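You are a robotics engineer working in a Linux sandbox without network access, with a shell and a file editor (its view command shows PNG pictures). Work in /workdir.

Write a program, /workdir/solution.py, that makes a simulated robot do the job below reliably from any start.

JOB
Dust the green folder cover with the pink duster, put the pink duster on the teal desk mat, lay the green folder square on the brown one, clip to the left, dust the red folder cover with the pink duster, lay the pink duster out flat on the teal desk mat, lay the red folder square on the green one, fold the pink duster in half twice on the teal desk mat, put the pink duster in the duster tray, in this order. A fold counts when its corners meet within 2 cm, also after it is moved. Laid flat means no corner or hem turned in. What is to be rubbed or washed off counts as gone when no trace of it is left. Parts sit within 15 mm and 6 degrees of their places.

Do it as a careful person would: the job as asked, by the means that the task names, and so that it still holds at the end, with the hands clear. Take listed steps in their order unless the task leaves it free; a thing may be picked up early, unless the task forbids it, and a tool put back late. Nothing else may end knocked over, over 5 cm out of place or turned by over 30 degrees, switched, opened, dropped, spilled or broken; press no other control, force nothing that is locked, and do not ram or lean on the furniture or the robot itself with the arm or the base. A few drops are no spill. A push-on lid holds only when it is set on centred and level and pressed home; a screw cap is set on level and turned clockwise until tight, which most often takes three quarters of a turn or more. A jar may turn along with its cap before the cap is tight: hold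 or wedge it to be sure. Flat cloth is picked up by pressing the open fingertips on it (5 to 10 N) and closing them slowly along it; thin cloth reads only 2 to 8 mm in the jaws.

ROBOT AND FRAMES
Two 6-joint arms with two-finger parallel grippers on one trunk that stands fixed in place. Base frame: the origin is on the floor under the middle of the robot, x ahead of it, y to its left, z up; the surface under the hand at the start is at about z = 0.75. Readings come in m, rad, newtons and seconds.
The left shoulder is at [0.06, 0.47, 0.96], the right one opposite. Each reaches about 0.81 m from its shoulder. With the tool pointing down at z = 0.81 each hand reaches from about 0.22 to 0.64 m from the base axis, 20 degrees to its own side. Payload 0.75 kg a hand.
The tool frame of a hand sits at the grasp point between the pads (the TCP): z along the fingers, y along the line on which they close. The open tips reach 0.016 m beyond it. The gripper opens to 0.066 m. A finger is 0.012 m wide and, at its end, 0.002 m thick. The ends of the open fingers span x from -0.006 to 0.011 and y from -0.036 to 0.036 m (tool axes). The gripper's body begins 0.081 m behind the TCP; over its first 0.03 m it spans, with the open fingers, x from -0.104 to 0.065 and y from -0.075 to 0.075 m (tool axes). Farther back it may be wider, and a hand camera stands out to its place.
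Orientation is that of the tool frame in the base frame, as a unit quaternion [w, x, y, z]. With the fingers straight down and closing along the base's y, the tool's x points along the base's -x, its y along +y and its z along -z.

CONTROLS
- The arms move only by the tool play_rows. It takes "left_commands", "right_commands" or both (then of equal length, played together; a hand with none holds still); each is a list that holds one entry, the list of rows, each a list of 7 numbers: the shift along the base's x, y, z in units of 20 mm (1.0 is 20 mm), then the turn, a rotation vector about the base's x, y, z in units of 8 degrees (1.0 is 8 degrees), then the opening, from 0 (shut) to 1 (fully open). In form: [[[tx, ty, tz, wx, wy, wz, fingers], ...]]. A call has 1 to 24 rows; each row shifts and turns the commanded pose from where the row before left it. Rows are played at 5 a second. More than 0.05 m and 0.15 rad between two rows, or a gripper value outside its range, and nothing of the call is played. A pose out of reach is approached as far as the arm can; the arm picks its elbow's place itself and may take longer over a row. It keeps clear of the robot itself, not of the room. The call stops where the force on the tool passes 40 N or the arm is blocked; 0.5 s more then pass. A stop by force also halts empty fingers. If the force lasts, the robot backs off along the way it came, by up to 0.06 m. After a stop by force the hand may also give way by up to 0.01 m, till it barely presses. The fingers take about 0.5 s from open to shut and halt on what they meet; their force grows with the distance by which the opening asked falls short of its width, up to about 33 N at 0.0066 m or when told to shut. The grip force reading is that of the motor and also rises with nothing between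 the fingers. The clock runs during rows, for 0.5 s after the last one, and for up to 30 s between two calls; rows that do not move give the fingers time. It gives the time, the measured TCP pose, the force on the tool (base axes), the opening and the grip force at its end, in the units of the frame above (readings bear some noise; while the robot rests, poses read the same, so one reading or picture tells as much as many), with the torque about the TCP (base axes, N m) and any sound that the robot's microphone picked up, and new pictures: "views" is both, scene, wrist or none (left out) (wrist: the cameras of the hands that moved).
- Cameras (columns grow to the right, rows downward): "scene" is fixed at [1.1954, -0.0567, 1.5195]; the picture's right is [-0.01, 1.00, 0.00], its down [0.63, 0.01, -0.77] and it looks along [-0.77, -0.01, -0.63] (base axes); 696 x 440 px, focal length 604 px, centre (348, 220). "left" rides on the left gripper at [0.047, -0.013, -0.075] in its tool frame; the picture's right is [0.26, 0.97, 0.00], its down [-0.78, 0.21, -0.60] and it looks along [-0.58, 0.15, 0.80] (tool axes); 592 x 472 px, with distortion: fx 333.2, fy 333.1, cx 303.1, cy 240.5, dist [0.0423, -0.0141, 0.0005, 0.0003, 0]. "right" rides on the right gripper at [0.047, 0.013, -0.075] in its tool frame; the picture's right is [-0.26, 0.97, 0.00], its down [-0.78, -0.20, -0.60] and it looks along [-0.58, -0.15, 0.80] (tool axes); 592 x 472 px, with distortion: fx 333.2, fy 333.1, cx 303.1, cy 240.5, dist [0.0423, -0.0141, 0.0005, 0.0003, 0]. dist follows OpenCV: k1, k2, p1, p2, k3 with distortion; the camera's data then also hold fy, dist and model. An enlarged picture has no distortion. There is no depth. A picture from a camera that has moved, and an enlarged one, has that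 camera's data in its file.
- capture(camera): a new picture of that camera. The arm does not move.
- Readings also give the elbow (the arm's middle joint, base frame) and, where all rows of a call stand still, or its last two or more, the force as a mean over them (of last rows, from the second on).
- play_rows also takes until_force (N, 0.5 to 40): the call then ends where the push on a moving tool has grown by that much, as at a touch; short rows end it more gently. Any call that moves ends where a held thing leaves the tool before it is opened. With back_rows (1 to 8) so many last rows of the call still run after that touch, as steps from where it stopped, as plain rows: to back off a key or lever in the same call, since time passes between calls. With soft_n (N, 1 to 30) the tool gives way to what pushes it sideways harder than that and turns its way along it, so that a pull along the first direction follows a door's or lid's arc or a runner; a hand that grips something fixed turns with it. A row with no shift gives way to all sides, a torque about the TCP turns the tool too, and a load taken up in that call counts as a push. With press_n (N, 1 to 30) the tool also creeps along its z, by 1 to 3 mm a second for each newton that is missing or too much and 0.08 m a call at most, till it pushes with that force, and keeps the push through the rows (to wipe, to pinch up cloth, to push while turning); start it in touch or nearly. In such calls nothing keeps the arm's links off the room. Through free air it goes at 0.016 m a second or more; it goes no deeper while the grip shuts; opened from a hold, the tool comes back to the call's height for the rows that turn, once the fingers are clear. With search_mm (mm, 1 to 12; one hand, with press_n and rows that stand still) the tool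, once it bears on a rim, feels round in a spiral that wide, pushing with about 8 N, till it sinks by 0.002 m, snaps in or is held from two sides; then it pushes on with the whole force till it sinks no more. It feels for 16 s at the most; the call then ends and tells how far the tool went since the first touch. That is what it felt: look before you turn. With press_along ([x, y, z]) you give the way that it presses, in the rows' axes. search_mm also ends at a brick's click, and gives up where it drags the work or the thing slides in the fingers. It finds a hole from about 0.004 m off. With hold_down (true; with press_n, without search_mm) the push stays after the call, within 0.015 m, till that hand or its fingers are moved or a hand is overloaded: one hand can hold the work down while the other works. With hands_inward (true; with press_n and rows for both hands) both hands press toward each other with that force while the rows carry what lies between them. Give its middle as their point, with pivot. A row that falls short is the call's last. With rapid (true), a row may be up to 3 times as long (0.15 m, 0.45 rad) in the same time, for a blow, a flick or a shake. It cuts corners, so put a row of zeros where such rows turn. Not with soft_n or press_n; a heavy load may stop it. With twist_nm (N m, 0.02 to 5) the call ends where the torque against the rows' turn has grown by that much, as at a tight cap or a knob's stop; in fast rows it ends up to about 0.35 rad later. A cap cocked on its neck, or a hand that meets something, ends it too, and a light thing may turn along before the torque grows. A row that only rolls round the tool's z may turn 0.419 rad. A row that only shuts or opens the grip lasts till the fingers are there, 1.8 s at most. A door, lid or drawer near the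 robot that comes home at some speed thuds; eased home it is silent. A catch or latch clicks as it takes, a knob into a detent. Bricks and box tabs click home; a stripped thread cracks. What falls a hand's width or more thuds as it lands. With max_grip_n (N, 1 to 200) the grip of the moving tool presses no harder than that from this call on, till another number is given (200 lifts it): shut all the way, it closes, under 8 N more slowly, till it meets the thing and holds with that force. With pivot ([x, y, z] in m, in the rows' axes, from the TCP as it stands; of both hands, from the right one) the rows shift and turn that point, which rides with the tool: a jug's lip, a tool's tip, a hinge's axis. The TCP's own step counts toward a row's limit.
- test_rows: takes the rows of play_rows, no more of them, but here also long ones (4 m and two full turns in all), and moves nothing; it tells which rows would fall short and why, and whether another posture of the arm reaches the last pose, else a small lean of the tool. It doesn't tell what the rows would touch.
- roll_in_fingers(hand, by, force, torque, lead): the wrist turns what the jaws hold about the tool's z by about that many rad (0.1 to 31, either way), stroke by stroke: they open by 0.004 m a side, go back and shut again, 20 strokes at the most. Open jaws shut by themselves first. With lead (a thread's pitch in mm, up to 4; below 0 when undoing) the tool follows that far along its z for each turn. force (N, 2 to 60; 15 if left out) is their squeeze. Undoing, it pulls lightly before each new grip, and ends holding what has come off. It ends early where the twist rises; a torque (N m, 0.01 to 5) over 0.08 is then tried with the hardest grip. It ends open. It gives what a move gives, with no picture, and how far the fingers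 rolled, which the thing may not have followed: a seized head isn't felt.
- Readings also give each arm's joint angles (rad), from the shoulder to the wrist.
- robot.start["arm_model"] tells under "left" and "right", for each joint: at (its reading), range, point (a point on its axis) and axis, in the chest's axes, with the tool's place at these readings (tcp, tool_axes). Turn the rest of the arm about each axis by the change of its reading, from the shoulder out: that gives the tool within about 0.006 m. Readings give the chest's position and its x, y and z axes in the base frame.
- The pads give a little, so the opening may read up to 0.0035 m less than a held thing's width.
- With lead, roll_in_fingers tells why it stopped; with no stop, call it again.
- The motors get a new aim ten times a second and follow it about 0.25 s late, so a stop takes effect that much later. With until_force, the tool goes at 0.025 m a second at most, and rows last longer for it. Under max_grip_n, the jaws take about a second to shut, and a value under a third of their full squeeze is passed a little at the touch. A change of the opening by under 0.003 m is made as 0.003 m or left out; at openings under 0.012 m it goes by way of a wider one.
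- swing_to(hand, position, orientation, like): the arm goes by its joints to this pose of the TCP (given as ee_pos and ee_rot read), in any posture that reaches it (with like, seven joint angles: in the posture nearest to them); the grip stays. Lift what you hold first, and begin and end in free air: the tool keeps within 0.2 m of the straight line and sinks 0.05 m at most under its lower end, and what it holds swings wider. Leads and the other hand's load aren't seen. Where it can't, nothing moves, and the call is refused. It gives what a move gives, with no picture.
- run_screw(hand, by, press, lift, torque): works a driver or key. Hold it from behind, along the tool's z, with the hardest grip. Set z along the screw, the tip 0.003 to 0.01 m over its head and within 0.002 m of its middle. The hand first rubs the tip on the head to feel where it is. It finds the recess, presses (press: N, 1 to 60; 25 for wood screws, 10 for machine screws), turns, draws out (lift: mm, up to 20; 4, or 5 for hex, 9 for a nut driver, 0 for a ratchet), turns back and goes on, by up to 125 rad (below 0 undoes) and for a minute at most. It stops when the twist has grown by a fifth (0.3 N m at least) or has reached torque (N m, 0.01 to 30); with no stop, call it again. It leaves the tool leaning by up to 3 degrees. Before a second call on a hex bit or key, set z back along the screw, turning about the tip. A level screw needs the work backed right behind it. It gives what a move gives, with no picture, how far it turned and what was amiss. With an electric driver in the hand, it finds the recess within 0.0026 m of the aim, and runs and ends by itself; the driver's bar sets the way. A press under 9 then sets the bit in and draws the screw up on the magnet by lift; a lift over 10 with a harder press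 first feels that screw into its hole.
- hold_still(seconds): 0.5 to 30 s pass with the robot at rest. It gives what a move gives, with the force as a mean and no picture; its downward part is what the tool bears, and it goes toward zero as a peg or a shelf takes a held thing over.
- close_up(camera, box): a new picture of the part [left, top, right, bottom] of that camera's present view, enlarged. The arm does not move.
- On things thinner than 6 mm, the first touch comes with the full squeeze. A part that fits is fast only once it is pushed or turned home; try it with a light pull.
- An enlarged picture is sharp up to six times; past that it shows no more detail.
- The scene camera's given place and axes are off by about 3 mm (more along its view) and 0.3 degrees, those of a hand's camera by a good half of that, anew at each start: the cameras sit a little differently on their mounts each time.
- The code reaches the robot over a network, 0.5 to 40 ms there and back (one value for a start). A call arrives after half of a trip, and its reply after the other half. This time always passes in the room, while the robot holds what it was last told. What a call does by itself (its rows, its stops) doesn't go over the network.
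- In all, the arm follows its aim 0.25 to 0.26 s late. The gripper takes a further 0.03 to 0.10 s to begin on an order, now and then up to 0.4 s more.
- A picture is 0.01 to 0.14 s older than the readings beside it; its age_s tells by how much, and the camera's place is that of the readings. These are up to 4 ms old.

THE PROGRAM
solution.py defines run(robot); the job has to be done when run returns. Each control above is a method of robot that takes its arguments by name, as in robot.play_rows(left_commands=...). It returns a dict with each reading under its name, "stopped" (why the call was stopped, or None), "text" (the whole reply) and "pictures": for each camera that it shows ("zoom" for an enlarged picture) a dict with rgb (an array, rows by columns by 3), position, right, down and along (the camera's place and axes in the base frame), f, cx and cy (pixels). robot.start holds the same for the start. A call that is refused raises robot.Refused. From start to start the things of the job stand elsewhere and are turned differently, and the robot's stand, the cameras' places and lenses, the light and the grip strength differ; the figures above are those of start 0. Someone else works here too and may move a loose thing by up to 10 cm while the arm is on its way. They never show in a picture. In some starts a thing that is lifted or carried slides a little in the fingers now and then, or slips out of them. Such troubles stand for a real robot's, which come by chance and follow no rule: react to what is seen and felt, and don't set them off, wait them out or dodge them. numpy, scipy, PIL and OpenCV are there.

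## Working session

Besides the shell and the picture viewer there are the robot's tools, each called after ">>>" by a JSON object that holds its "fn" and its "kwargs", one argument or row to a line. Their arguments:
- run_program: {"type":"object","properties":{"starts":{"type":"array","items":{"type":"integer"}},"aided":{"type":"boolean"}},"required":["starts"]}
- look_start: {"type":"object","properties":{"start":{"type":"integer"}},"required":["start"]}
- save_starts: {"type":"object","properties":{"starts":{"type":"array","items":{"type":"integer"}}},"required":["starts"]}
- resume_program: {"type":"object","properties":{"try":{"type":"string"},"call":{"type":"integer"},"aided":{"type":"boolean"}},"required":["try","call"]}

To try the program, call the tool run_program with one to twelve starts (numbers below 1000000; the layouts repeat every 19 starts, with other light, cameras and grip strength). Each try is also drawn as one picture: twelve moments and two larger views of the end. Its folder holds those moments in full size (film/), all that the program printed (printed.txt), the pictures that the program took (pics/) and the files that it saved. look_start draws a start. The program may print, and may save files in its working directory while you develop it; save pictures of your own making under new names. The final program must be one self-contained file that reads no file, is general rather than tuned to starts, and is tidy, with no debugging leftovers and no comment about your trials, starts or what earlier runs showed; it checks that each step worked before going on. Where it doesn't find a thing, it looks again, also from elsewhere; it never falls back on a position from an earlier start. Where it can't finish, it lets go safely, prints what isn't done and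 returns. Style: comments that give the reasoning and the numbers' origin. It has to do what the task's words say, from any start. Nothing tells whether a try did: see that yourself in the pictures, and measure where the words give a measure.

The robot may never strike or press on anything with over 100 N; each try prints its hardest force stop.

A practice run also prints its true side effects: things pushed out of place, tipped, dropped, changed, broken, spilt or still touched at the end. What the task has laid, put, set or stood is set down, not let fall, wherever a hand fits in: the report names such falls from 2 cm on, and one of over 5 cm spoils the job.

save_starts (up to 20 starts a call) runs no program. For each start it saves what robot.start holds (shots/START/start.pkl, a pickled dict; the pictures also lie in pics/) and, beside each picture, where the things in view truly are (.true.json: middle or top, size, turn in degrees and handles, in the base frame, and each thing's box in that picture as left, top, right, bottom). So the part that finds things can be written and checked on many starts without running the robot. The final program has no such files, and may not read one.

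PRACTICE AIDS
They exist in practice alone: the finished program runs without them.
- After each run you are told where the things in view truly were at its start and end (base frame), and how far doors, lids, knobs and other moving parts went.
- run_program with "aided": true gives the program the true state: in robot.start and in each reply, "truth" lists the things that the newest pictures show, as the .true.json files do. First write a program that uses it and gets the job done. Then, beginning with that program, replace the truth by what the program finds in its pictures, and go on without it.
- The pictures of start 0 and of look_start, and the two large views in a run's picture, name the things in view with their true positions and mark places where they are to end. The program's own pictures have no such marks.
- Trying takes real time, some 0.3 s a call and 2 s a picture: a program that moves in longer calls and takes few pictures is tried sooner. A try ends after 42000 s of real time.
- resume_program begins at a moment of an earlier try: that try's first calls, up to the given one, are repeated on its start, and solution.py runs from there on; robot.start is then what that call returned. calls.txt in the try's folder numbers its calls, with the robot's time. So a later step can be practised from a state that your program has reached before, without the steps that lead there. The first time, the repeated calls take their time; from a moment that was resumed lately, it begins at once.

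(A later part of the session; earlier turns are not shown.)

>>> {"fn": "run_program", "kwargs": {
  "starts": [7011,7014,7016,7017,7020,7026,7027,7031,7040,7041,7043,7048],
  "aided": true
}}

```text
start 7011: the program ran to its end; ended at 539 s after 416 calls; force stops 0; side effects: none; picture: runs/025_start7011/film.png
truly, at the start (base frame, m): pink duster middle [0.499, -0.088, 0.759], its own corners [[0.365, 0.058, 0.758], [0.364, -0.234, 0.757], [0.633, -0.233, 0.757], [0.633, 0.045, 0.757]], 99% lying open; green folder cover middle [0.439, 0.236, 0.812], turned to -0.0 degrees (shut 0.0, open 182.0); teal desk mat top [0.499, -0.087, 0.754], turned -90.0 degrees; green folder middle [0.444, 0.249, 0.806], turned -92.0 degrees; red folder cover middle [0.44, 0.264, 0.798], turned to -0.0 degrees (shut 0.0, open 182.0); red folder middle [0.446, 0.277, 0.792], turned -93.0 degrees; teal desk mat middle [0.499, -0.087, 0.752], turned -90.0 degrees; duster tray middle [0.445, 0.261, 0.767], turned -93.0 degrees; stationery drawer middle [0.414, 0.0, 0.637], slid to 0.0 (shut 0.0, open 0.27)
truly, at the end (base frame, m): pink duster middle [0.436, 0.268, 0.766], its own corners [[0.368, 0.192, 0.769], [0.377, 0.195, 0.761], [0.373, 0.203, 0.758], [0.375, 0.205, 0.776]], 27% lying open; green folder cover middle [0.472, -0.443, 0.791], turned to -0.0 degrees (shut 0.0, open 182.0); teal desk mat top [0.499, -0.088, 0.754], turned -90.0 degrees; green folder middle [0.476, -0.43, 0.785], turned -89.0 degrees; red folder cover middle [0.472, -0.446, 0.805], turned to -0.0 degrees (shut 0.0, open 182.0); red folder middle [0.476, -0.433, 0.799], turned -88.0 degrees; dust tray top [0.445, 0.267, 0.754], turned -94.0 degrees; duster tray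 middle [0.445, 0.267, 0.767], turned -94.0 degrees; brown folder middle [0.48, -0.425, 0.771], turned -89.0 degrees
truly, parts that move: green folder cover turns from 0 (shut) to 182 (open) degrees: -0 at the start, -0 to 0.5 on the way, -0 at the end; red folder cover turns from 0 (shut) to 182 (open) degrees: -0 at the start, -0 to 0.9 on the way, -0 at the end; stationery drawer slides from 0 (shut) to 270 (open) mm: 0 at the start, 0 to 0 on the way, 0 at the end; brown folder cover turns from 0 (shut) to 182 (open) degrees: -0 at the start, -0 to -0 on the way, -0 at the end; grey folder cover turns from 0 (shut) to 182 (open) degrees: -0 at the start, -0 to -0 on the way, -0 at the end
Done.

start 7014: the program ran to its end; ended at 792 s after 613 calls; force stops 0; side effects: none; picture: runs/025_start7014/film.png
truly, at the start (base frame, m): pink duster middle [0.441, -0.138, 0.759], its own corners [[0.302, 0.002, 0.758], [0.312, -0.29, 0.757], [0.581, -0.279, 0.757], [0.57, -0.001, 0.757]], 98% lying open; green folder cover middle [0.432, 0.202, 0.812], turned to -0.0 degrees (shut 0.0, open 182.0); teal desk mat top [0.441, -0.138, 0.754], turned -88.0 degrees; green folder middle [0.436, 0.216, 0.806], turned -85.0 degrees; red folder cover middle [0.431, 0.23, 0.798], turned to -0.0 degrees (shut 0.0, open 182.0); red folder middle [0.434, 0.244, 0.792], turned -86.0 degrees; teal desk mat middle [0.441, -0.138, 0.752], turned -88.0 degrees; duster tray middle [0.435, 0.229, 0.767], turned -86.0 degrees; index card middle [0.66, 0.27, 0.751], turned -87.0 degrees
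truly, at the end (base frame, m): pink duster middle [0.316, -0.178, 0.76], its own corners [[0.271, -0.026, 0.769], [0.238, -0.317, 0.758], [0.237, -0.309, 0.757], [0.267, -0.026, 0.757]], 51% lying open; green folder cover middle [0.43, -0.486, 0.791], turned to -0.0 degrees (shut 0.0, open 182.0); teal desk mat top [0.441, -0.139, 0.754], turned -88.0 degrees; green folder middle [0.434, -0.472, 0.785], turned -89.0 degrees; red folder cover middle [0.424, -0.486, 0.805], turned to -0.0 degrees (shut 0.0, open 182.0); red folder middle [0.428, -0.472, 0.799], turned -89.0 degrees; dust tray top [0.434, 0.233, 0.754], turned -88.0 degrees; duster tray middle [0.434, 0.233, 0.767], turned -88.0 degrees; teal desk mat middle [0.441, -0.139, 0.752], turned -88.0 degrees
truly, parts that move: green folder cover turns from 0 (shut) to 182 (open) degrees: -0 at the start, -0 to 1.2 on the way, -0 at the end; red folder cover turns from 0 (shut) to 182 (open) degrees: -0 at the start, -0 to 1.9 on the way, -0 at the end; brown folder cover turns from 0 (shut) to 182 (open) degrees: -0 at the start, -0 to -0 on the way, -0 at the end; grey folder cover turns from 0 (shut) to 182 (open) degrees: -0 at the start, -0 to -0 on the way, -0 at the end; black-spined folder cover turns from 0 (shut) to 182 (open) degrees: -0 at the start, -0 to -0 on the way, -0 at the end; yellow folder cover turns from 0 (shut) to 182 (open) degrees: -0 at the start, -0 to -0 on the way, -0 at the end; stationery drawer slides from 0 (shut) to 270 (open) mm: 0 at the start, 0 to 0 on the way, 0 at the end
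Could not fold the duster twice: the folded duster's end did not come up whole
Could not fold the duster twice: the duster's corners could not be picked up
Could not fold the duster twice: the duster's corners could not be picked up
Not done: fold the duster twice; put the duster in the tray; leave the stack square.

start 7016: the program ran to its end; ended at 610 s after 474 calls; force stops 0; side effects: none; picture: runs/025_start7016/film.png
truly, at the start (base frame, m): pink duster middle [0.47, -0.14, 0.759], its own corners [[0.334, 0.003, 0.758], [0.337, -0.288, 0.757], [0.606, -0.283, 0.757], [0.602, -0.005, 0.757]], 99% lying open; green folder cover middle [0.395, 0.174, 0.812], turned to -0.0 degrees (shut 0.0, open 182.0); teal desk mat top [0.47, -0.14, 0.754], turned -89.0 degrees; green folder middle [0.399, 0.188, 0.806], turned -90.0 degrees; red folder cover middle [0.395, 0.202, 0.798], turned to -0.0 degrees (shut 0.0, open 182.0); red folder middle [0.4, 0.216, 0.792], turned -91.0 degrees; teal desk mat middle [0.47, -0.14, 0.752], turned -89.0 degrees; duster tray middle [0.4, 0.2, 0.767], turned -91.0 degrees; index card middle [0.66, 0.27, 0.751], turned -87.0 degrees; brown folder middle [0.43, -0.475, 0.771], turned -89.0 degrees
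truly, at the end (base frame, m): pink duster middle [0.378, 0.207, 0.767], its own corners [[0.309, 0.136, 0.772], [0.31, 0.139, 0.764], [0.309, 0.14, 0.758], [0.316, 0.149, 0.779]], 26% lying open; green folder cover middle [0.421, -0.486, 0.791], turned to -0.0 degrees (shut 0.0, open 182.0); teal desk mat top [0.47, -0.14, 0.754], turned -89.0 degrees; green folder middle [0.426, -0.473, 0.785], turned -90.0 degrees; red folder cover middle [0.421, -0.482, 0.805], turned to -0.0 degrees (shut 0.0, open 182.0); red folder middle [0.426, -0.469, 0.799], turned -92.0 degrees; dust tray top [0.4, 0.207, 0.754], turned -93.0 degrees; duster tray middle [0.4, 0.207, 0.767], turned -93.0 degrees; teal desk mat middle [0.47, -0.14, 0.752], turned -89.0 degrees; brown folder middle [0.43, -0.475, 0.771], turned -89.0 degrees
truly, parts that move: green folder cover turns from 0 (shut) to 182 (open) degrees: -0 at the start, -0 to -0 on the way, -0 at the end; red folder cover turns from 0 (shut) to 182 (open) degrees: -0 at the start, -0 to 0.3 on the way, -0 at the end; brown folder cover turns from 0 (shut) to 182 (open) degrees: -0 at the start, -0 to -0 on the way, -0 at the end; grey folder cover turns from 0 (shut) to 182 (open) degrees: -0 at the start, -0 to -0 on the way, -0 at the end
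Done.

start 7017: the program ran to its end; ended at 393 s after 289 calls; force stops 0; side effects: none; picture: runs/025_start7017/film.png
truly, at the start (base frame, m): pink duster middle [0.458, -0.195, 0.759], its own corners [[0.322, -0.052, 0.758], [0.325, -0.343, 0.757], [0.594, -0.338, 0.757], [0.59, -0.06, 0.757]], 99% lying open; green folder cover middle [0.406, 0.157, 0.812], turned to -0.0 degrees (shut 0.0, open 182.0); teal desk mat top [0.458, -0.195, 0.754], turned -89.0 degrees; green folder middle [0.411, 0.17, 0.806], turned -91.0 degrees; red folder cover middle [0.408, 0.185, 0.798], turned to -0.0 degrees (shut 0.0, open 182.0); red folder middle [0.413, 0.198, 0.792], turned -92.0 degrees; duster tray middle [0.412, 0.183, 0.767], turned -92.0 degrees; teal desk mat middle [0.458, -0.195, 0.752], turned -89.0 degrees
truly, at the end (base frame, m): pink duster middle [0.461, -0.219, 0.769], its own corners [[0.426, -0.186, 0.757], [0.323, -0.343, 0.766], [0.432, -0.273, 0.757], [0.53, -0.114, 0.757]], 41% lying open; green folder cover middle [0.427, -0.541, 0.791], turned to -0.0 degrees (shut 0.0, open 182.0); teal desk mat top [0.458, -0.195, 0.754], turned -89.0 degrees; green folder middle [0.431, -0.527, 0.785], turned -89.0 degrees; red folder cover middle [0.409, 0.184, 0.798], turned to -0.0 degrees (shut 0.0, open 182.0); red folder middle [0.414, 0.198, 0.792], turned -92.0 degrees; duster tray middle [0.413, 0.182, 0.767], turned -92.0 degrees; teal desk mat middle [0.458, -0.195, 0.752], turned -89.0 degrees
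truly, parts that move: green folder cover turns from 0 (shut) to 182 (open) degrees: -0 at the start, -0 to 0.8 on the way, -0 at the end; red folder cover turns from 0 (shut) to 182 (open) degrees: -0 at the start, -0 to -0 on the way, -0 at the end; brown folder cover turns from 0 (shut) to 182 (open) degrees: -0 at the start, -0 to -0 on the way, -0 at the end; grey folder cover turns from 0 (shut) to 182 (open) degrees: -0 at the start, -0 to -0 on the way, -0 at the end
Could not dust the red cover: what was held slipped out of the fingers
Could not dust the red cover: the duster lies too bunched for two hands
Could not dust the red cover: the duster lies too bunched for two hands
Not done: dust the red cover; lay the duster out flat; lay the red folder on the green one; put the tray back in its place; fold the duster twice; put the duster in the tray; leave the stack square.

start 7020: the program ran to its end; ended at 825 s after 581 calls; force stops 0; side effects: none; picture: runs/025_start7020/film.png
truly, at the start (base frame, m): pink duster middle [0.449, -0.194, 0.759], its own corners [[0.31, -0.054, 0.758], [0.319, -0.345, 0.757], [0.588, -0.335, 0.757], [0.578, -0.057, 0.757]], 98% lying open; green folder cover middle [0.447, 0.15, 0.812], turned to -0.0 degrees (shut 0.0, open 182.0); teal desk mat top [0.449, -0.194, 0.754], turned -88.0 degrees; green folder middle [0.451, 0.164, 0.806], turned -85.0 degrees; red folder cover middle [0.445, 0.178, 0.798], turned to -0.0 degrees (shut 0.0, open 182.0); red folder middle [0.448, 0.192, 0.792], turned -86.0 degrees; teal desk mat middle [0.449, -0.194, 0.752], turned -88.0 degrees
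truly, at the end (base frame, m): pink duster middle [0.403, 0.178, 0.767], its own corners [[0.346, 0.103, 0.771], [0.341, 0.103, 0.763], [0.34, 0.105, 0.758], [0.346, 0.115, 0.776]], 26% lying open; teal desk mat top [0.458, -0.217, 0.754], turned -88.0 degrees; green folder middle [0.43, -0.526, 0.785], turned -89.0 degrees; red folder cover middle [0.429, -0.54, 0.805], turned to -0.0 degrees (shut 0.0, open 182.0); red folder middle [0.434, -0.526, 0.799], turned -89.0 degrees; dust tray top [0.449, 0.185, 0.754], turned -87.0 degrees; duster tray middle [0.449, 0.185, 0.767], turned -87.0 degrees; teal desk mat middle [0.458, -0.217, 0.752], turned -88.0 degrees
truly, parts that move: green folder cover turns from 0 (shut) to 182 (open) degrees: -0 at the start, -0 to 1.7 on the way, -0 at the end; red folder cover turns from 0 (shut) to 182 (open) degrees: -0 at the start, -0 to 1.7 on the way, -0 at the end; brown folder cover turns from 0 (shut) to 182 (open) degrees: -0 at the start, -0 to -0 on the way, -0 at the end; grey folder cover turns from 0 (shut) to 182 (open) degrees: -0 at the start, -0 to -0 on the way, -0 at the end; stationery drawer slides from 0 (shut) to 270 (open) mm: 0 at the start, 0 to 0 on the way, 0 at the end
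Done.

start 7026: the program ran to its end; ended at 674 s after 486 calls; force stops 0; side effects: none; picture: runs/025_start7026/film.png
truly, at the start (base frame, m): pink duster middle [0.48, -0.135, 0.759], its own corners [[0.346, 0.01, 0.758], [0.345, -0.282, 0.757], [0.614, -0.281, 0.757], [0.614, -0.003, 0.757]], 98% lying open; green folder cover middle [0.435, 0.212, 0.812], turned to -0.0 degrees (shut 0.0, open 182.0); teal desk mat top [0.48, -0.135, 0.754], turned -90.0 degrees; green folder middle [0.439, 0.226, 0.806], turned -88.0 degrees; red folder cover middle [0.434, 0.24, 0.798], turned to -0.0 degrees (shut 0.0, open 182.0); red folder middle [0.438, 0.254, 0.792], turned -89.0 degrees; teal desk mat middle [0.48, -0.135, 0.752], turned -90.0 degrees; duster tray middle [0.439, 0.238, 0.767], turned -89.0 degrees
truly, at the end (base frame, m): pink duster middle [0.395, 0.239, 0.767], its own corners [[0.343, 0.16, 0.772], [0.328, 0.17, 0.764], [0.328, 0.17, 0.758], [0.339, 0.176, 0.776]], 27% lying open; green folder cover middle [0.483, -0.487, 0.791], turned to -0.0 degrees (shut 0.0, open 182.0); teal desk mat top [0.48, -0.135, 0.754], turned -90.0 degrees; green folder middle [0.487, -0.473, 0.785], turned -88.0 degrees; red folder cover middle [0.479, -0.491, 0.805], turned to -0.0 degrees (shut 0.0, open 182.0); red folder middle [0.483, -0.477, 0.799], turned -88.0 degrees; dust tray top [0.439, 0.24, 0.754], turned -90.0 degrees; duster tray middle [0.439, 0.24, 0.767], turned -90.0 degrees; teal desk mat middle [0.48, -0.135, 0.752], turned -90.0 degrees
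truly, parts that move: green folder cover turns from 0 (shut) to 182 (open) degrees: -0 at the start, -0 to 1.4 on the way, -0 at the end; red folder cover turns from 0 (shut) to 182 (open) degrees: -0 at the start, -0 to 1.3 on the way, -0 at the end; stationery drawer slides from 0 (shut) to 270 (open) mm: 0 at the start, 0 to 0 on the way, 0 at the end; brown folder cover turns from 0 (shut) to 182 (open) degrees: -0 at the start, -0 to -0 on the way, -0 at the end; grey folder cover turns from 0 (shut) to 182 (open) degrees: -0 at the start, -0 to -0 on the way, -0 at the end
Done.

start 7027: the program ran to its end; ended at 746 s after 553 calls; force stops 0; side effects: none; picture: runs/025_start7027/film.png
truly, at the start (base frame, m): pink duster middle [0.479, -0.088, 0.759], its own corners [[0.344, 0.056, 0.758], [0.346, -0.236, 0.757], [0.615, -0.231, 0.757], [0.612, 0.047, 0.757]], 100% lying open; green folder cover middle [0.419, 0.259, 0.812], turned to -0.0 degrees (shut 0.0, open 182.0); teal desk mat top [0.479, -0.087, 0.754], turned -89.0 degrees; green folder middle [0.424, 0.273, 0.806], turned -89.0 degrees; red folder cover middle [0.419, 0.287, 0.798], turned to -0.0 degrees (shut 0.0, open 182.0); red folder middle [0.424, 0.301, 0.792], turned -90.0 degrees; teal desk mat middle [0.479, -0.087, 0.752], turned -89.0 degrees; duster tray middle [0.424, 0.285, 0.767], turned -90.0 degrees
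truly, at the end (base frame, m): pink duster middle [0.402, 0.303, 0.766], its own corners [[0.338, 0.229, 0.77], [0.336, 0.232, 0.761], [0.336, 0.243, 0.757], [0.342, 0.241, 0.778]], 26% lying open; green folder cover middle [0.419, -0.442, 0.791], turned to -0.0 degrees (shut 0.0, open 182.0); teal desk mat top [0.479, -0.087, 0.754], turned -89.0 degrees; green folder middle [0.424, -0.429, 0.785], turned -89.0 degrees; red folder cover middle [0.414, -0.445, 0.805], turned to -0.0 degrees (shut 0.0, open 182.0); red folder middle [0.419, -0.431, 0.799], turned -89.0 degrees; dust tray top [0.424, 0.293, 0.754], turned -93.0 degrees; duster tray middle [0.424, 0.293, 0.767], turned -93.0 degrees; brown folder middle [0.43, -0.425, 0.771], turned -89.0 degrees; brown folder cover middle [0.426, -0.439, 0.777], turned to -0.0 degrees (shut 0.0, open 182.0); grey folder middle [0.43, -0.425, 0.757], turned -90.0 degrees; grey folder cover middle [0.426, -0.439, 0.763], turned to -0.0 degrees (shut 0.0, open 182.0)
truly, parts that move: green folder cover turns from 0 (shut) to 182 (open) degrees: -0 at the start, -0 to 0.8 on the way, -0 at the end; red folder cover turns from 0 (shut) to 182 (open) degrees: -0 at the start, -0 to 1.2 on the way, -0 at the end; brown folder cover turns from 0 (shut) to 182 (open) degrees: -0 at the start, -0 to -0 on the way, -0 at the end; grey folder cover turns from 0 (shut) to 182 (open) degrees: -0 at the start, -0 to -0 on the way, -0 at the end
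Done.

start 7031: the program ran to its end; ended at 851 s after 658 calls; force stops 3, the hardest at 40 N; side effects: none; picture: runs/025_start7031/film.png
truly, at the start (base frame, m): pink duster middle [0.489, -0.089, 0.759], its own corners [[0.357, 0.059, 0.758], [0.351, -0.233, 0.757], [0.62, -0.237, 0.757], [0.625, 0.042, 0.757]], 98% lying open; green folder cover middle [0.44, 0.258, 0.812], turned to -0.0 degrees (shut 0.0, open 182.0); teal desk mat top [0.489, -0.088, 0.754], turned -91.0 degrees; green folder middle [0.444, 0.271, 0.806], turned -86.0 degrees; red folder cover middle [0.439, 0.286, 0.798], turned to -0.0 degrees (shut 0.0, open 182.0); red folder middle [0.443, 0.299, 0.792], turned -87.0 degrees; teal desk mat middle [0.489, -0.088, 0.752], turned -91.0 degrees; stationery drawer middle [0.414, 0.0, 0.637], slid to 0.0 (shut 0.0, open 0.27); duster tray middle [0.444, 0.284, 0.767], turned -87.0 degrees
truly, at the end (base frame, m): pink duster middle [0.491, -0.095, 0.757], its own corners [[0.356, 0.046, 0.757], [0.353, -0.237, 0.758], [0.612, -0.243, 0.757], [0.622, 0.055, 0.758]], 98% lying open; green folder cover middle [0.479, -0.438, 0.791], turned to -0.0 degrees (shut 0.0, open 182.0); teal desk mat top [0.489, -0.089, 0.754], turned -91.0 degrees; green folder middle [0.483, -0.425, 0.785], turned -89.0 degrees; red folder cover middle [0.478, -0.432, 0.805], turned to -0.0 degrees (shut 0.0, open 182.0); red folder middle [0.482, -0.418, 0.799], turned -87.0 degrees; dust tray top [0.501, 0.251, 0.754], turned -92.0 degrees; teal desk mat middle [0.489, -0.089, 0.752], turned -91.0 degrees; brown folder middle [0.48, -0.425, 0.771], turned -89.0 degrees; duster tray middle [0.501, 0.251, 0.767], turned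 -92.0 degrees; brown folder cover middle [0.476, -0.439, 0.777], turned to -0.0 degrees (shut 0.0, open 182.0); grey folder middle [0.48, -0.425, 0.757], turned -90.0 degrees
truly, parts that move: green folder cover turns from 0 (shut) to 182 (open) degrees: -0 at the start, -0 to 0.2 on the way, -0 at the end; red folder cover turns from 0 (shut) to 182 (open) degrees: -0 at the start, -0 to -0 on the way, -0 at the end; stationery drawer slides from 0 (shut) to 270 (open) mm: 0 at the start, 0 to 0 on the way, 0 at the end; brown folder cover turns from 0 (shut) to 182 (open) degrees: -0 at the start, -0 to -0 on the way, -0 at the end; grey folder cover turns from 0 (shut) to 182 (open) degrees: -0 at the start, -0 to -0 on the way, -0 at the end
Could not fold the duster twice: stopped in row 4 (left hand): the force on the tool passed its limit at 40 N (the readings are from after the stop) (hand on the other arm); the commanded pose is now the measured one
Could not fold the duster twice: stopped in row 3 (left hand): the force on the tool passed its limit at 40 N (the readings are from after the stop) (hand on the other arm); the commanded pose is now the measured one
Could not fold the duster twice: stopped in row 3 (left hand): the force on the tool passed its limit at 40 N (the readings are from after the stop) (hand on the other arm); the commanded pose is now the measured one
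Not done: fold the duster twice; put the duster in the tray; leave the stack square.

start 7040: the program ran to its end; ended at 829 s after 621 calls; force stops 1, the hardest at 40 N; side effects: none; picture: runs/025_start7040/film.png
truly, at the start (base frame, m): pink duster middle [0.444, -0.244, 0.759], its own corners [[0.304, -0.105, 0.758], [0.316, -0.396, 0.757], [0.585, -0.383, 0.757], [0.572, -0.105, 0.757]], 99% lying open; green folder cover middle [0.381, 0.088, 0.812], turned to -0.0 degrees (shut 0.0, open 182.0); teal desk mat top [0.444, -0.243, 0.754], turned -88.0 degrees; green folder middle [0.385, 0.102, 0.806], turned -89.0 degrees; red folder cover middle [0.381, 0.116, 0.798], turned to -0.0 degrees (shut 0.0, open 182.0); red folder middle [0.385, 0.13, 0.792], turned -90.0 degrees; duster tray middle [0.385, 0.114, 0.767], turned -90.0 degrees; teal desk mat middle [0.444, -0.243, 0.752], turned -88.0 degrees; index card middle [0.66, 0.17, 0.751], turned -87.0 degrees
truly, at the end (base frame, m): pink duster middle [0.348, 0.116, 0.767], its own corners [[0.286, 0.039, 0.767], [0.283, 0.054, 0.763], [0.284, 0.056, 0.757], [0.28, 0.056, 0.77]], 27% lying open; teal desk mat top [0.444, -0.243, 0.754], turned -88.0 degrees; green folder middle [0.437, -0.579, 0.785], turned -90.0 degrees; red folder cover middle [0.432, -0.597, 0.805], turned to -0.0 degrees (shut 0.0, open 182.0); red folder middle [0.437, -0.583, 0.799], turned -91.0 degrees; dust tray top [0.385, 0.111, 0.754], turned -92.0 degrees; duster tray middle [0.385, 0.111, 0.767], turned -92.0 degrees; teal desk mat middle [0.444, -0.243, 0.752], turned -88.0 degrees
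truly, parts that move: green folder cover turns from 0 (shut) to 182 (open) degrees: -0 at the start, -0 to 3.5 on the way, -0 at the end; red folder cover turns from 0 (shut) to 182 (open) degrees: -0 at the start, -0 to 2 on the way, -0 at the end; brown folder cover turns from 0 (shut) to 182 (open) degrees: -0 at the start, -0 to -0 on the way, -0 at the end; grey folder cover turns from 0 (shut) to 182 (open) degrees: -0 at the start, -0 to -0 on the way, -0 at the end; black-spined folder cover turns from 0 (shut) to 182 (open) degrees: -0 at the start, -0 to -0 on the way, -0 at the end; stationery drawer slides from 0 (shut) to 270 (open) mm: 0 at the start, 0 to 0 on the way, 0 at the end; cleaning drawer slides from 0 (shut) to 270 (open) mm: 0 at the start, 0 to 0 on the way, 0 at the end; yellow folder cover turns from 0 (shut) to 182 (open) degrees: -0 at the start, -0 to -0 on the way, -0 at the end
Could not lay the green folder on the brown one: stopped in row 2 (right hand): the force on the tool passed its limit at 40 N (the readings are from after the stop); the commanded pose is now the measured one
Done.

start 7041: the program ran to its end; ended at 672 s after 490 calls; force stops 0; side effects: none; picture: runs/025_start7041/film.png
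truly, at the start (base frame, m): pink duster middle [0.48, -0.085, 0.759], its own corners [[0.346, 0.06, 0.758], [0.345, -0.232, 0.757], [0.614, -0.231, 0.757], [0.614, 0.047, 0.757]], 98% lying open; green folder cover middle [0.499, 0.243, 0.812], turned to -0.0 degrees (shut 0.0, open 182.0); teal desk mat top [0.48, -0.085, 0.754], turned -90.0 degrees; green folder middle [0.504, 0.257, 0.806], turned -90.0 degrees; red folder cover middle [0.499, 0.271, 0.798], turned to -0.0 degrees (shut 0.0, open 182.0); red folder middle [0.504, 0.285, 0.792], turned -91.0 degrees; teal desk mat middle [0.48, -0.085, 0.752], turned -90.0 degrees; duster tray middle [0.504, 0.269, 0.767], turned -91.0 degrees; index card middle [0.71, 0.32, 0.751], turned -87.0 degrees
truly, at the end (base frame, m): pink duster middle [0.46, 0.267, 0.766], its own corners [[0.409, 0.182, 0.768], [0.407, 0.188, 0.76], [0.403, 0.197, 0.757], [0.407, 0.195, 0.777]], 27% lying open; green folder cover middle [0.472, -0.442, 0.791], turned to -0.0 degrees (shut 0.0, open 182.0); teal desk mat top [0.478, -0.096, 0.754], turned -89.0 degrees; green folder middle [0.477, -0.429, 0.785], turned -89.0 degrees; red folder cover middle [0.474, -0.445, 0.805], turned to -0.0 degrees (shut 0.0, open 182.0); red folder middle [0.478, -0.432, 0.799], turned -89.0 degrees; dust tray top [0.505, 0.26, 0.754], turned -90.0 degrees; teal desk mat middle [0.478, -0.096, 0.752], turned -89.0 degrees; duster tray middle [0.505, 0.26, 0.767], turned -90.0 degrees
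truly, parts that move: green folder cover turns from 0 (shut) to 182 (open) degrees: -0 at the start, -0 to -0 on the way, -0 at the end; red folder cover turns from 0 (shut) to 182 (open) degrees: -0 at the start, -0 to 1 on the way, -0 at the end; stationery drawer slides from 0 (shut) to 270 (open) mm: 0 at the start, 0 to 0 on the way, 0 at the end; brown folder cover turns from 0 (shut) to 182 (open) degrees: -0 at the start, -0 to -0 on the way, -0 at the end; grey folder cover turns from 0 (shut) to 182 (open) degrees: -0 at the start, -0 to -0 on the way, -0 at the end
Done.

start 7043: the program ran to its end; ended at 817 s after 564 calls; force stops 0; side effects: none; picture: runs/025_start7043/film.png
truly, at the start (base frame, m): pink duster middle [0.555, -0.09, 0.759], its own corners [[0.417, 0.052, 0.758], [0.425, -0.24, 0.757], [0.694, -0.231, 0.757], [0.685, 0.047, 0.757]], 98% lying open; green folder cover middle [0.494, 0.242, 0.812], turned to -0.0 degrees (shut 0.0, open 182.0); teal desk mat top [0.556, -0.089, 0.754], turned -88.0 degrees; green folder middle [0.499, 0.256, 0.806], turned -90.0 degrees; red folder cover middle [0.494, 0.27, 0.798], turned to -0.0 degrees (shut 0.0, open 182.0); red folder middle [0.499, 0.284, 0.792], turned -91.0 degrees; teal desk mat middle [0.556, -0.089, 0.752], turned -88.0 degrees; duster tray middle [0.499, 0.268, 0.767], turned -91.0 degrees; stationery drawer middle [0.464, 0.0, 0.637], slid to 0.0 (shut 0.0, open 0.27)
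truly, at the end (base frame, m): pink duster middle [0.473, 0.276, 0.767], its own corners [[0.41, 0.203, 0.77], [0.403, 0.203, 0.76], [0.401, 0.214, 0.758], [0.403, 0.229, 0.774]], 26% lying open; green folder cover middle [0.53, -0.441, 0.791], turned to -0.0 degrees (shut 0.0, open 182.0); teal desk mat top [0.555, -0.091, 0.754], turned -88.0 degrees; green folder middle [0.534, -0.428, 0.785], turned -89.0 degrees; red folder cover middle [0.525, -0.44, 0.805], turned to -0.0 degrees (shut 0.0, open 182.0); red folder middle [0.53, -0.427, 0.799], turned -92.0 degrees; dust tray top [0.496, 0.27, 0.754], turned -93.0 degrees; duster tray middle [0.496, 0.27, 0.767], turned -93.0 degrees
truly, parts that move: green folder cover turns from 0 (shut) to 182 (open) degrees: -0 at the start, -0 to 0.9 on the way, -0 at the end; red folder cover turns from 0 (shut) to 182 (open) degrees: -0 at the start, -0 to 1 on the way, -0 at the end; stationery drawer slides from 0 (shut) to 270 (open) mm: 0 at the start, 0 to 0 on the way, 0 at the end; brown folder cover turns from 0 (shut) to 182 (open) degrees: -0 at the start, -0 to -0 on the way, -0 at the end; grey folder cover turns from 0 (shut) to 182 (open) degrees: -0 at the start, -0 to -0 on the way, -0 at the end
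Done.

start 7048: the program ran to its end; ended at 727 s after 543 calls; force stops 0; side effects: none; picture: runs/025_start7048/film.png
truly, at the start (base frame, m): pink duster middle [0.51, -0.088, 0.759], its own corners [[0.374, 0.055, 0.758], [0.378, -0.237, 0.757], [0.647, -0.231, 0.757], [0.642, 0.047, 0.757]], 100% lying open; green folder cover middle [0.455, 0.257, 0.812], turned to -0.0 degrees (shut 0.0, open 182.0); teal desk mat top [0.511, -0.088, 0.754], turned -89.0 degrees; green folder middle [0.459, 0.27, 0.806], turned -87.0 degrees; red folder cover middle [0.454, 0.285, 0.798], turned to -0.0 degrees (shut 0.0, open 182.0); red folder middle [0.458, 0.298, 0.792], turned -88.0 degrees; teal desk mat middle [0.511, -0.088, 0.752], turned -89.0 degrees; duster tray middle [0.459, 0.283, 0.767], turned -88.0 degrees
truly, at the end (base frame, m): pink duster middle [0.434, 0.28, 0.766], its own corners [[0.391, 0.193, 0.77], [0.388, 0.192, 0.759], [0.384, 0.202, 0.757], [0.397, 0.204, 0.779]], 27% lying open; green folder cover middle [0.472, -0.44, 0.791], turned to -0.0 degrees (shut 0.0, open 182.0); teal desk mat top [0.511, -0.089, 0.754], turned -89.0 degrees; green folder middle [0.476, -0.426, 0.785], turned -89.0 degrees; red folder cover middle [0.465, -0.442, 0.805], turned to -0.0 degrees (shut 0.0, open 182.0); red folder middle [0.469, -0.428, 0.799], turned -89.0 degrees; dust tray top [0.463, 0.275, 0.754], turned -84.0 degrees; duster tray middle [0.463, 0.275, 0.767], turned -84.0 degrees
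truly, parts that move: green folder cover turns from 0 (shut) to 182 (open) degrees: -0 at the start, -0 to -0 on the way, -0 at the end; red folder cover turns from 0 (shut) to 182 (open) degrees: -0 at the start, -0 to -0 on the way, -0 at the end; brown folder cover turns from 0 (shut) to 182 (open) degrees: -0 at the start, -0 to -0 on the way, -0 at the end; grey folder cover turns from 0 (shut) to 182 (open) degrees: -0 at the start, -0 to -0 on the way, -0 at the end; black-spined folder cover turns from 0 (shut) to 182 (open) degrees: -0 at the start, -0 to -0 on the way, -0 at the end; stationery drawer slides from 0 (shut) to 270 (open) mm: 0 at the start, 0 to 0 on the way, 0 at the end
Done.
```

```bash
cd /workdir && ls -ld --time-style=full-iso runs/025_*/film | awk '{print $7}' | sort | tail -1; python dev/foldsum.py 025 fold1,inspect,wall,in1,end '# gap seen'
```

```text
11:39:57.118283428
7011 None yaw 18
  fold1    L top-bot -13 -13 R top-bot   0 -14
  inspect  c1   2  -7 c0  -6 -11 c3   5   0 gap 16 z 4 11 19  c2  -3  10
     # gap seen 12
  wall     c1   3 -10 c0  -6 -14 c3   4  -7 gap 15 z 3 8 16 
  in1      c1   3  -4 c0  -6  -2 c3   3   2 gap 10 z 21 29 32  c2  80 366
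  end      c1   4  -8 c0  -5 -11 c3   2   2 gap 15 z 3 11 18 
7014 None yaw 0
  fold1    L top-bot  -3 -14 R top-bot  -1  -5
     <run_path>.Failed: the folded duster's end d
     <run_path>.Failed: the duster's corners coul
     <run_path>.Failed: the duster's corners coul
7016 None yaw 11
  fold1    L top-bot  -6 -11 R top-bot  -1 -10
  inspect  c1   1  -3 c0  -2  -4 c3   3  10 gap 14 z 5 13 21  c2   2   5
     # gap seen 9
  wall     c1   2  -6 c0  -1  -9 c3   4  -2 gap  9 z 4 10 17 
  in1      c1   2  -1 c0  -2  -4 c3   5   2 gap  9 z 9 18 21  c2  28 299
  end      c1   1  -1 c0   0  -4 c3   7   9 gap 15 z 6 14 21 
7020 None yaw 2
  fold1    L top-bot   2  -9 R top-bot   0 -10
  inspect  c1   0  -3 c0   4  -2 c3   4   7 gap 11 z 6 14 19  c2   0   1
     # gap seen 14
  wall     c1   1  -3 c0   5  -4 c3   5   6 gap 10 z 6 12 18 
  in1      c1   1  -1 c0   5  -2 c3   5   6 gap  8 z 9 16 18  c2  45 236
  end      c1   1  -2 c0   6  -2 c3   6  10 gap 13 z 5 13 18 
7026 None yaw 10
  fold1    L top-bot   5  -5 R top-bot  -6  -5
  inspect  c1  -3   2 c0  13 -10 c3   6   5 gap 20 z 6 10 17  c2   2   3
     # gap seen 22
  wall     c1  -1  -2 c0  15 -14 c3   9  -3 gap 21 z 5 11 16 
  in1      c1   1  -1 c0  13  -9 c3  10  -1 gap 16 z 7 23 20  c2  22 327
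  end      c1   0   0 c0  15 -10 c3  11   6 gap 18 z 6 14 18 
7027 None yaw 18
  fold1    L top-bot  -8  -9 R top-bot  -6  -8
  inspect  c1  -3  -4 c0  -1  -7 c3   3   4 gap 12 z 5 13 21  c2   5  -2
     # gap seen 19
  wall     c1  -1 -11 c0   1 -14 c3   5  -7 gap 14 z 4 11 18 
  in1      c1  -4 -10 c0  -2 -11 c3   5  -9 gap 11 z 9 23 29  c2  86 391
  end      c1   0 -11 c0   2 -14 c3   6  -2 gap 14 z 4 13 21 
7031 None yaw 0
     <run_path>.Blocked: stopped in row 4 (left h
     <run_path>.Blocked: stopped in row 3 (left h
     <run_path>.Blocked: stopped in row 3 (left h
7040 None yaw 3
  fold1    L top-bot  -6 -13 R top-bot  -5 -13
  inspect  c1  -2  -3 c0   2 -12 c3  -4   5 gap 18 z 5 9 11  c2   1   3
     # gap seen 17
  wall     c1  -2  -7 c0   1 -21 c3  -6  -3 gap 21 z 4 6 10 
  in1      c1  -1  -2 c0  -1 -10 c3  -7  -1 gap 11 z 6 28 17  c2 -12 236
  end      c1  -1  -2 c0   2 -17 c3  -4   0 gap 18 z 6 10 13 
7041 None yaw 19
  fold1    L top-bot   2 -11 R top-bot   0 -13
  inspect  c1   1  -7 c0   3 -10 c3   3  -1 gap 11 z 4 12 23  c2  -4  10
     # gap seen 9
  wall     c1   2  -8 c0   3 -13 c3   1  -4 gap 13 z 4 10 18 
  in1      c1   1  -9 c0   1 -11 c3   1  -3 gap 11 z 7 26 28  c2 140 343
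  end      c1   4  -9 c0   6 -15 c3   4  -2 gap 16 z 3 11 20 
7043 None yaw 18
  fold1    L top-bot  -2  -7 R top-bot  -2 -10
  inspect  c1   3  -8 c0   9  -9 c3   7  11 gap 21 z 3 12 17  c2  -2   0
     # gap seen 22
  wall     c1   1 -10 c0   7 -12 c3   7  10 gap 22 z 4 12 17 
  in1      c1  -1  -9 c0   5  -9 c3   7  15 gap 25 z 17 25 17  c2  65 379
  end      c1   2 -11 c0   9 -11 c3   2  15 gap 27 z 2 12 16 
7048 None yaw 20
  fold1    L top-bot  -8 -16 R top-bot   0 -11
  inspect  c1   1 -12 c0   4 -11 c3  12  -3 gap 14 z -2 13 22  c2  -2  18
     # gap seen 14
  wall     c1   4 -14 c0   5 -11 c3  12  -8 gap 15 z 0 11 18 
  in1      c1   0  -8 c0   5  -7 c3  13  -8 gap 15 z 20 25 32  c2  92 377
  end      c1   4 -10 c0   7  -9 c3  13   2 gap 15 z 2 13 22 
```

```bash
cd /workdir && awk '/### dust the red/{f=1} f' runs/025_start7017/trace.txt | cut -c1-135 | grep -v "^  \|^park\|^$" | head -70
```

```text
### dust the red cover
## find from_scene red [413 206 799] -2.4 0.95
## find from_scene teal [458 -191 754] 0.6 1.0
## scene [[326 -48 757] [323 -344 757] [589 -341 757] [589 -46 759]] 1.0 0.764 
# err scene [-3 5] [-3 -2] [0 -2] [0 5]
hover:887 t=268.4 l [326 -55 866] e=[-4 4 -2] ln=7 F=[-7 13 -1] w=66.0 g=0  
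hover:887 t=268.4 r [325 -323 875] e=[-2 -1 7] ln=7 F=[0 1 3] w=66.0 g=0  
# moved? teal [0 0 0] 1.0
# cal left 91 [0 0 0] [ 0. -0.  0.]
# cal right 98 [0 0 0] [-0.2  0.1 -0. ]
## wrist [[326 -48 757] [323 -344 757] [589 -341 757] [589 -46 759]] 1.0 0.764 
# err wrist [1 1] [0 0]
pinch:893 t=269.8 l [331 -62 811] e=[-2 1 3] ln=8 F=[0 -2 3] w=34.4 g=0  
pinch:893 t=269.8 r [328 -322 815] e=[-2 -2 8] ln=7 F=[0 1 3] w=31.6 g=0  
# off low left [-2 1 53] w 34.4
# off low right [-2 -2 58] w 31.6
pinch:895 t=271.2 l [333 -62 779] e=[-2 2 3] ln=9 F=[1 -3 3] w=31.6 g=0  
pinch:895 t=271.2 r [332 -323 779] e=[0 -4 8] ln=9 F=[1 0 3] w=31.6 g=0  
pinch:896 t=272.3 l [334 -57 757] e=[-1 8 -1] ln=9 F=[-8 18 5] w=31.6 g=0  
pinch:896 t=272.3 r [330 -320 761] e=[0 -3 8] ln=9 F=[2 -1 3] w=31.6 g=0  
# off down left [1 6 0] w 31.6
# off down right [0 1 3] w 31.6
pinch:901 t=274.8 l [333 -63 757] e=[0 0 0] ln=10 F=[-6 12 7] w=11.4 g=0  stopped in row 7 (left hand): the held thing left the tool; t
pinch:901 t=274.8 r [326 -320 757] e=[0 0 0] ln=9 F=[-1 -1 9] w=12.0 g=0  stopped in row 7 (left hand): the held thing left the tool; t
pinch:901 t=276.1 l [338 -68 758] e=[3 -3 1] ln=12 F=[-4 8 5] w=2.4 g=33  
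pinch:901 t=276.1 r [334 -315 758] e=[4 2 1] ln=12 F=[-1 -1 9] w=2.4 g=33  
# off shut left [5 -5 0] w 2.4
# off shut right [5 6 0] w 2.4
pinch:906 t=277.5 l [348 -68 794] e=[-3 0 -8] ln=11 F=[-7 13 -1] w=2.4 g=33  
pinch:906 t=277.5 r [343 -315 800] e=[-4 0 -3] ln=10 F=[0 2 -5] w=2.4 g=33  
# off lifted left [15 -5 37] w 2.4
# off lifted right [13 5 43] w 2.4
hold_aside:1070 t=278.9 l [349 -69 883] e=[-1 -1 -20] ln=13 F=[-1 1 -4] w=2.4 g=33  
hold_aside:1070 t=278.9 r [345 -315 899] e=[-2 0 -4] ln=10 F=[0 2 -5] w=2.4 g=33  
hold_aside:1071 t=282.3 l [186 119 1165] e=[6 -11 2] ln=10 F=[4 -10 8] w=2.4 g=33  
hold_aside:1071 t=282.3 r [185 -123 1161] e=[5 7 -2] ln=9 F=[3 9 6] w=2.4 g=33  
## find from_scene red [413 206 799] -2.4 0.97
rub:1090 t=285.9 l [439 233 828] e=[-5 -2 4] ln=1 F=[-8 5 2] w=2.4 g=34  
rub:1090 t=285.9 r [343 47 890] e=[0 -1 -4] ln=34 F=[-4 -7 0] w=2.4 g=33  
# moved? red [0 0 0] 0.69
rub:1094 t=287.2 l [459 230 803] e=[-5 -4 6] ln=1 F=[-10 5 4] w=2.2 g=33  
rub:1094 t=287.2 r [358 48 862] e=[0 -2 -5] ln=34 F=[-6 -7 1] w=2.4 g=33  
rub:1108 t=290.1 l [268 286 804] e=[6 -3 7] ln=1 F=[6 -3 -2] w=2.0 g=33  
rub:1108 t=290.1 r [244 83 853] e=[4 -1 -14] ln=33 F=[3 10 -3] w=2.4 g=32  
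# push 0 2.3 -3.7
# moved? red [0 0 0] 0.67
rub:1108 t=292.8 l [564 240 803] e=[-4 -10 9] ln=1 F=[-14 4 8] w=2.0 g=33  
rub:1108 t=292.8 r [447 75 856] e=[1 -2 -7] ln=34 F=[-8 -10 1] w=2.4 g=33  
# push 1 7.6 -3.8
# moved? red [0 0 0] 0.61
rub:1108 t=295.4 l [266 234 803] e=[7 -3 7] ln=1 F=[6 -5 0] w=2.0 g=33  
rub:1108 t=295.4 r [245 32 856] e=[5 -1 -10] ln=34 F=[3 9 -3] w=2.4 g=33  
# push 2 3.5 -4.9
# moved? red [1 0 0] 0.67
rub:1108 t=298.1 l [564 187 803] e=[-3 -11 8] ln=1 F=[-17 7 6] w=2.0 g=33  
rub:1108 t=298.1 r [439 26 859] e=[0 -3 -6] ln=34 F=[-7 -8 2] w=2.4 g=33  
# push 3 5.5 -2.7
# moved? red [0 0 0] 0.51
rub:1108 t=300.8 l [267 180 803] e=[10 -5 7] ln=1 F=[6 -6 3] w=2.0 g=33  
rub:1108 t=300.8 r [246 -19 859] e=[6 -1 -7] ln=34 F=[4 9 -3] w=2.4 g=33  
# push 4 7.0 -5.3
# moved? red [2 0 0] 0.7
rub:1108 t=303.4 l [561 136 803] e=[-3 -9 8] ln=5 F=[-16 8 6] w=2.0 g=33  
rub:1108 t=303.4 r [431 -22 861] e=[1 -3 -5] ln=34 F=[-6 -6 1] w=2.4 g=32  
# push 5 5.3 -2.5
# moved? red [0 0 0] 0.61
rub:1108 t=306.1 l [264 128 803] e=[8 -3 6] ln=1 F=[5 -6 1] w=2.0 g=33  
rub:1108 t=306.1 r [246 -70 863] e=[6 0 -3] ln=34 F=[3 6 -2] w=2.4 g=33  
# push 6 4.3 -4.0
# moved? red [1 -1 0] 0.78
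```

```bash
cd /workdir && awk '/### dust the red/{f=1} f' runs/025_start7017/trace.txt | cut -c1-175 | grep -v "^  \|^park\|^$\|^# moved\|^# push" | sed -n '58,130p'; grep -c "left the tool" runs/025_*/trace.txt | cut -c15- | tr '\n' ' '
```

```text
rub:1108 t=315.5 r [427 -42 853] e=[1 0 -13] ln=34 F=[6 7 -4] w=2.4 g=33  
rub:1108 t=319.9 l [570 260 802] e=[0 -17 4] ln=2 F=[11 -7 4] w=2.0 g=33  
rub:1108 t=319.9 r [453 98 860] e=[2 -3 -8] ln=34 F=[-8 -12 1] w=2.4 g=34  
rub:1108 t=325.0 l [266 286 804] e=[4 -4 8] ln=1 F=[6 -5 -1] w=2.0 g=33  
rub:1108 t=325.0 r [246 78 863] e=[6 -6 -3] ln=34 F=[-2 -8 1] w=2.4 g=33  
rub:1108 t=329.4 l [260 135 803] e=[5 4 8] ln=1 F=[-3 9 7] w=2.0 g=33  
rub:1108 t=329.4 r [244 -70 862] e=[4 0 -3] ln=34 F=[3 6 -3] w=2.4 g=33  
hold_aside:1070 t=330.8 l [259 134 891] e=[4 3 -3] ln=1 F=[0 2 -4] w=2.0 g=33  
hold_aside:1070 t=330.8 r [244 -73 955] e=[4 -3 -9] ln=33 F=[-1 1 -5] w=2.4 g=33  
hold_aside:1071 t=334.0 l [186 121 1166] e=[6 -9 3] ln=10 F=[3 -10 7] w=2.0 g=33  
hold_aside:1071 t=334.0 r [189 -123 1162] e=[9 8 -1] ln=9 F=[3 9 6] w=2.4 g=33  
## find from_scene red [413 206 799] -2.3 0.97
## wiped red f[414 198 792]-2/0
rub:1090 t=337.7 l [442 234 829] e=[-3 -1 5] ln=1 F=[-8 4 1] w=2.0 g=33  
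rub:1090 t=337.7 r [346 48 895] e=[3 -1 1] ln=35 F=[-1 -1 2] w=2.4 g=33  
rub:1094 t=338.9 l [460 231 803] e=[-4 -3 6] ln=1 F=[-9 4 3] w=2.0 g=33  
rub:1094 t=338.9 r [360 47 863] e=[1 -3 -4] ln=34 F=[-5 -7 2] w=2.4 g=33  
rub:1108 t=341.9 l [268 287 804] e=[6 -2 7] ln=1 F=[6 -3 -2] w=2.0 g=33  
rub:1108 t=341.9 r [244 82 853] e=[4 -2 -14] ln=33 F=[3 10 -3] w=2.4 g=33  
rub:1108 t=344.5 l [566 242 802] e=[-3 -9 9] ln=1 F=[-14 6 7] w=2.0 g=33  
rub:1108 t=344.5 r [449 73 857] e=[3 -4 -6] ln=34 F=[-9 -10 0] w=2.4 g=33  
rub:1108 t=347.1 l [268 234 802] e=[7 -2 7] ln=1 F=[6 -4 0] w=2.0 g=33  
rub:1108 t=347.1 r [244 32 856] e=[4 -1 -9] ln=34 F=[4 8 -2] w=2.4 g=33  
rub:1108 t=349.8 l [563 189 802] e=[-4 -9 9] ln=1 F=[-16 7 6] w=2.0 g=33  
rub:1108 t=349.8 r [441 25 859] e=[2 -4 -5] ln=34 F=[-6 -8 1] w=2.4 g=32  
rub:1108 t=352.4 l [265 181 802] e=[7 -3 7] ln=1 F=[6 -6 0] w=2.0 g=33  
rub:1108 t=352.4 r [245 -20 859] e=[5 0 -6] ln=34 F=[4 8 -3] w=2.4 g=33  
rub:1108 t=355.0 l [560 134 802] e=[-4 -11 8] ln=5 F=[-16 8 6] w=2.0 g=33  
rub:1108 t=355.0 r [430 -21 861] e=[0 -2 -3] ln=34 F=[-7 -6 1] w=2.4 g=33  
rub:1108 t=357.7 l [265 127 802] e=[9 -4 8] ln=1 F=[7 -6 2] w=0.0 g=25  
rub:1108 t=357.7 r [246 -71 862] e=[6 0 -3] ln=34 F=[3 7 -3] w=2.4 g=32  
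Traceback (most recent call last):
<run_path>.Slipped: what was held slipped out of the fingers
set_down:1027 t=359.4 l [257 134 865] e=[0 0 0] ln=1 F=[-2 2 -1] w=0.0 g=25  stopped in row 3 (left hand): the held thing left the tool; the commanded pose is now the 
set_down:1027 t=359.4 r [245 -73 936] e=[0 0 0] ln=34 F=[2 1 1] w=2.4 g=33  stopped in row 3 (left hand): the held thing left the tool; the commanded pose is now the 
set_down:1027 t=360.5 l [257 133 941] e=[1 2 -9] ln=1 F=[-1 1 -4] w=0.0 g=25  
set_down:1027 t=360.5 r [241 -74 942] e=[1 -3 -8] ln=34 F=[0 0 -6] w=2.4 g=33  
lay_by_cor:1016 t=367.7 r [352 -300 863] e=[-1 3 5] ln=9 F=[2 3 1] w=2.4 g=33  
lay_by_cor:1016 t=368.9 r [336 -317 792] e=[0 4 8] ln=9 F=[2 0 3] w=2.4 g=33  
lay_by_cor:1017 t=370.0 r [337 -321 764] e=[0 4 7] ln=9 F=[1 1 4] w=2.4 g=32  
let_go:914 t=372.1 r [316 -327 846] e=[-5 -1 -2] ln=8 F=[0 0 -4] w=32.2 g=0  
let_go_saf:1712 t=376.6 l [165 214 1078] e=[0 -2 0] ln=1 F=[-3 6 -6] w=65.6 g=0  
let_go_saf:1712 t=378.5 r [160 -223 1077] e=[0 0 0] ln=0 F=[-2 -4 -5] w=66.0 g=0  
### dust the red cover
## find from_scene red [413 205 799] -2.3 0.95
## find from_scene teal [458 -191 754] 0.6 1.0
## scene [[426 -186 757] [323 -343 766] [432 -273 757] [530 -114 757]] 0.41 0.791 
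# err scene [-118 -146] [11 -18] [142 115] [26 25]
Traceback (most recent call last):
<run_path>.Failed: the duster lies too bunched for two hands
let_go_saf:1712 t=382.8 l [164 215 1077] e=[0 -1 -1] ln=1 F=[-3 5 -5] w=65.6 g=0  
let_go_saf:1712 t=384.7 r [163 -217 1080] e=[1 0 1] ln=0 F=[-1 -6 -4] w=66.0 g=0  
### dust the red cover
## find from_scene red [413 205 799] -2.3 0.95
## find from_scene teal [458 -191 754] 0.6 1.0
## scene [[426 -186 757] [323 -343 766] [432 -273 757] [530 -114 757]] 0.41 0.791 
# err scene [-118 -146] [10 -18] [142 115] [26 25]
Traceback (most recent call last):
<run_path>.Failed: the duster lies too bunched for two hands
let_go_saf:1712 t=389.0 l [164 214 1078] e=[0 -1 0] ln=1 F=[-2 5 -6] w=65.6 g=0  
let_go_saf:1712 t=391.0 r [163 -218 1081] e=[0 -1 2] ln=0 F=[-2 -4 -4] w=66.0 g=0  
7011/trace.txt:2 7014/trace.txt:6 7016/trace.txt:0 7017/trace.txt:4 7020/trace.txt:0 7026/trace.txt:2 7027/trace.txt:0 7031/trace.txt:4 7040/trace.txt:0 7041/trace.txt:2 7043/trace.txt:0 7048/trace.txt:0 
```

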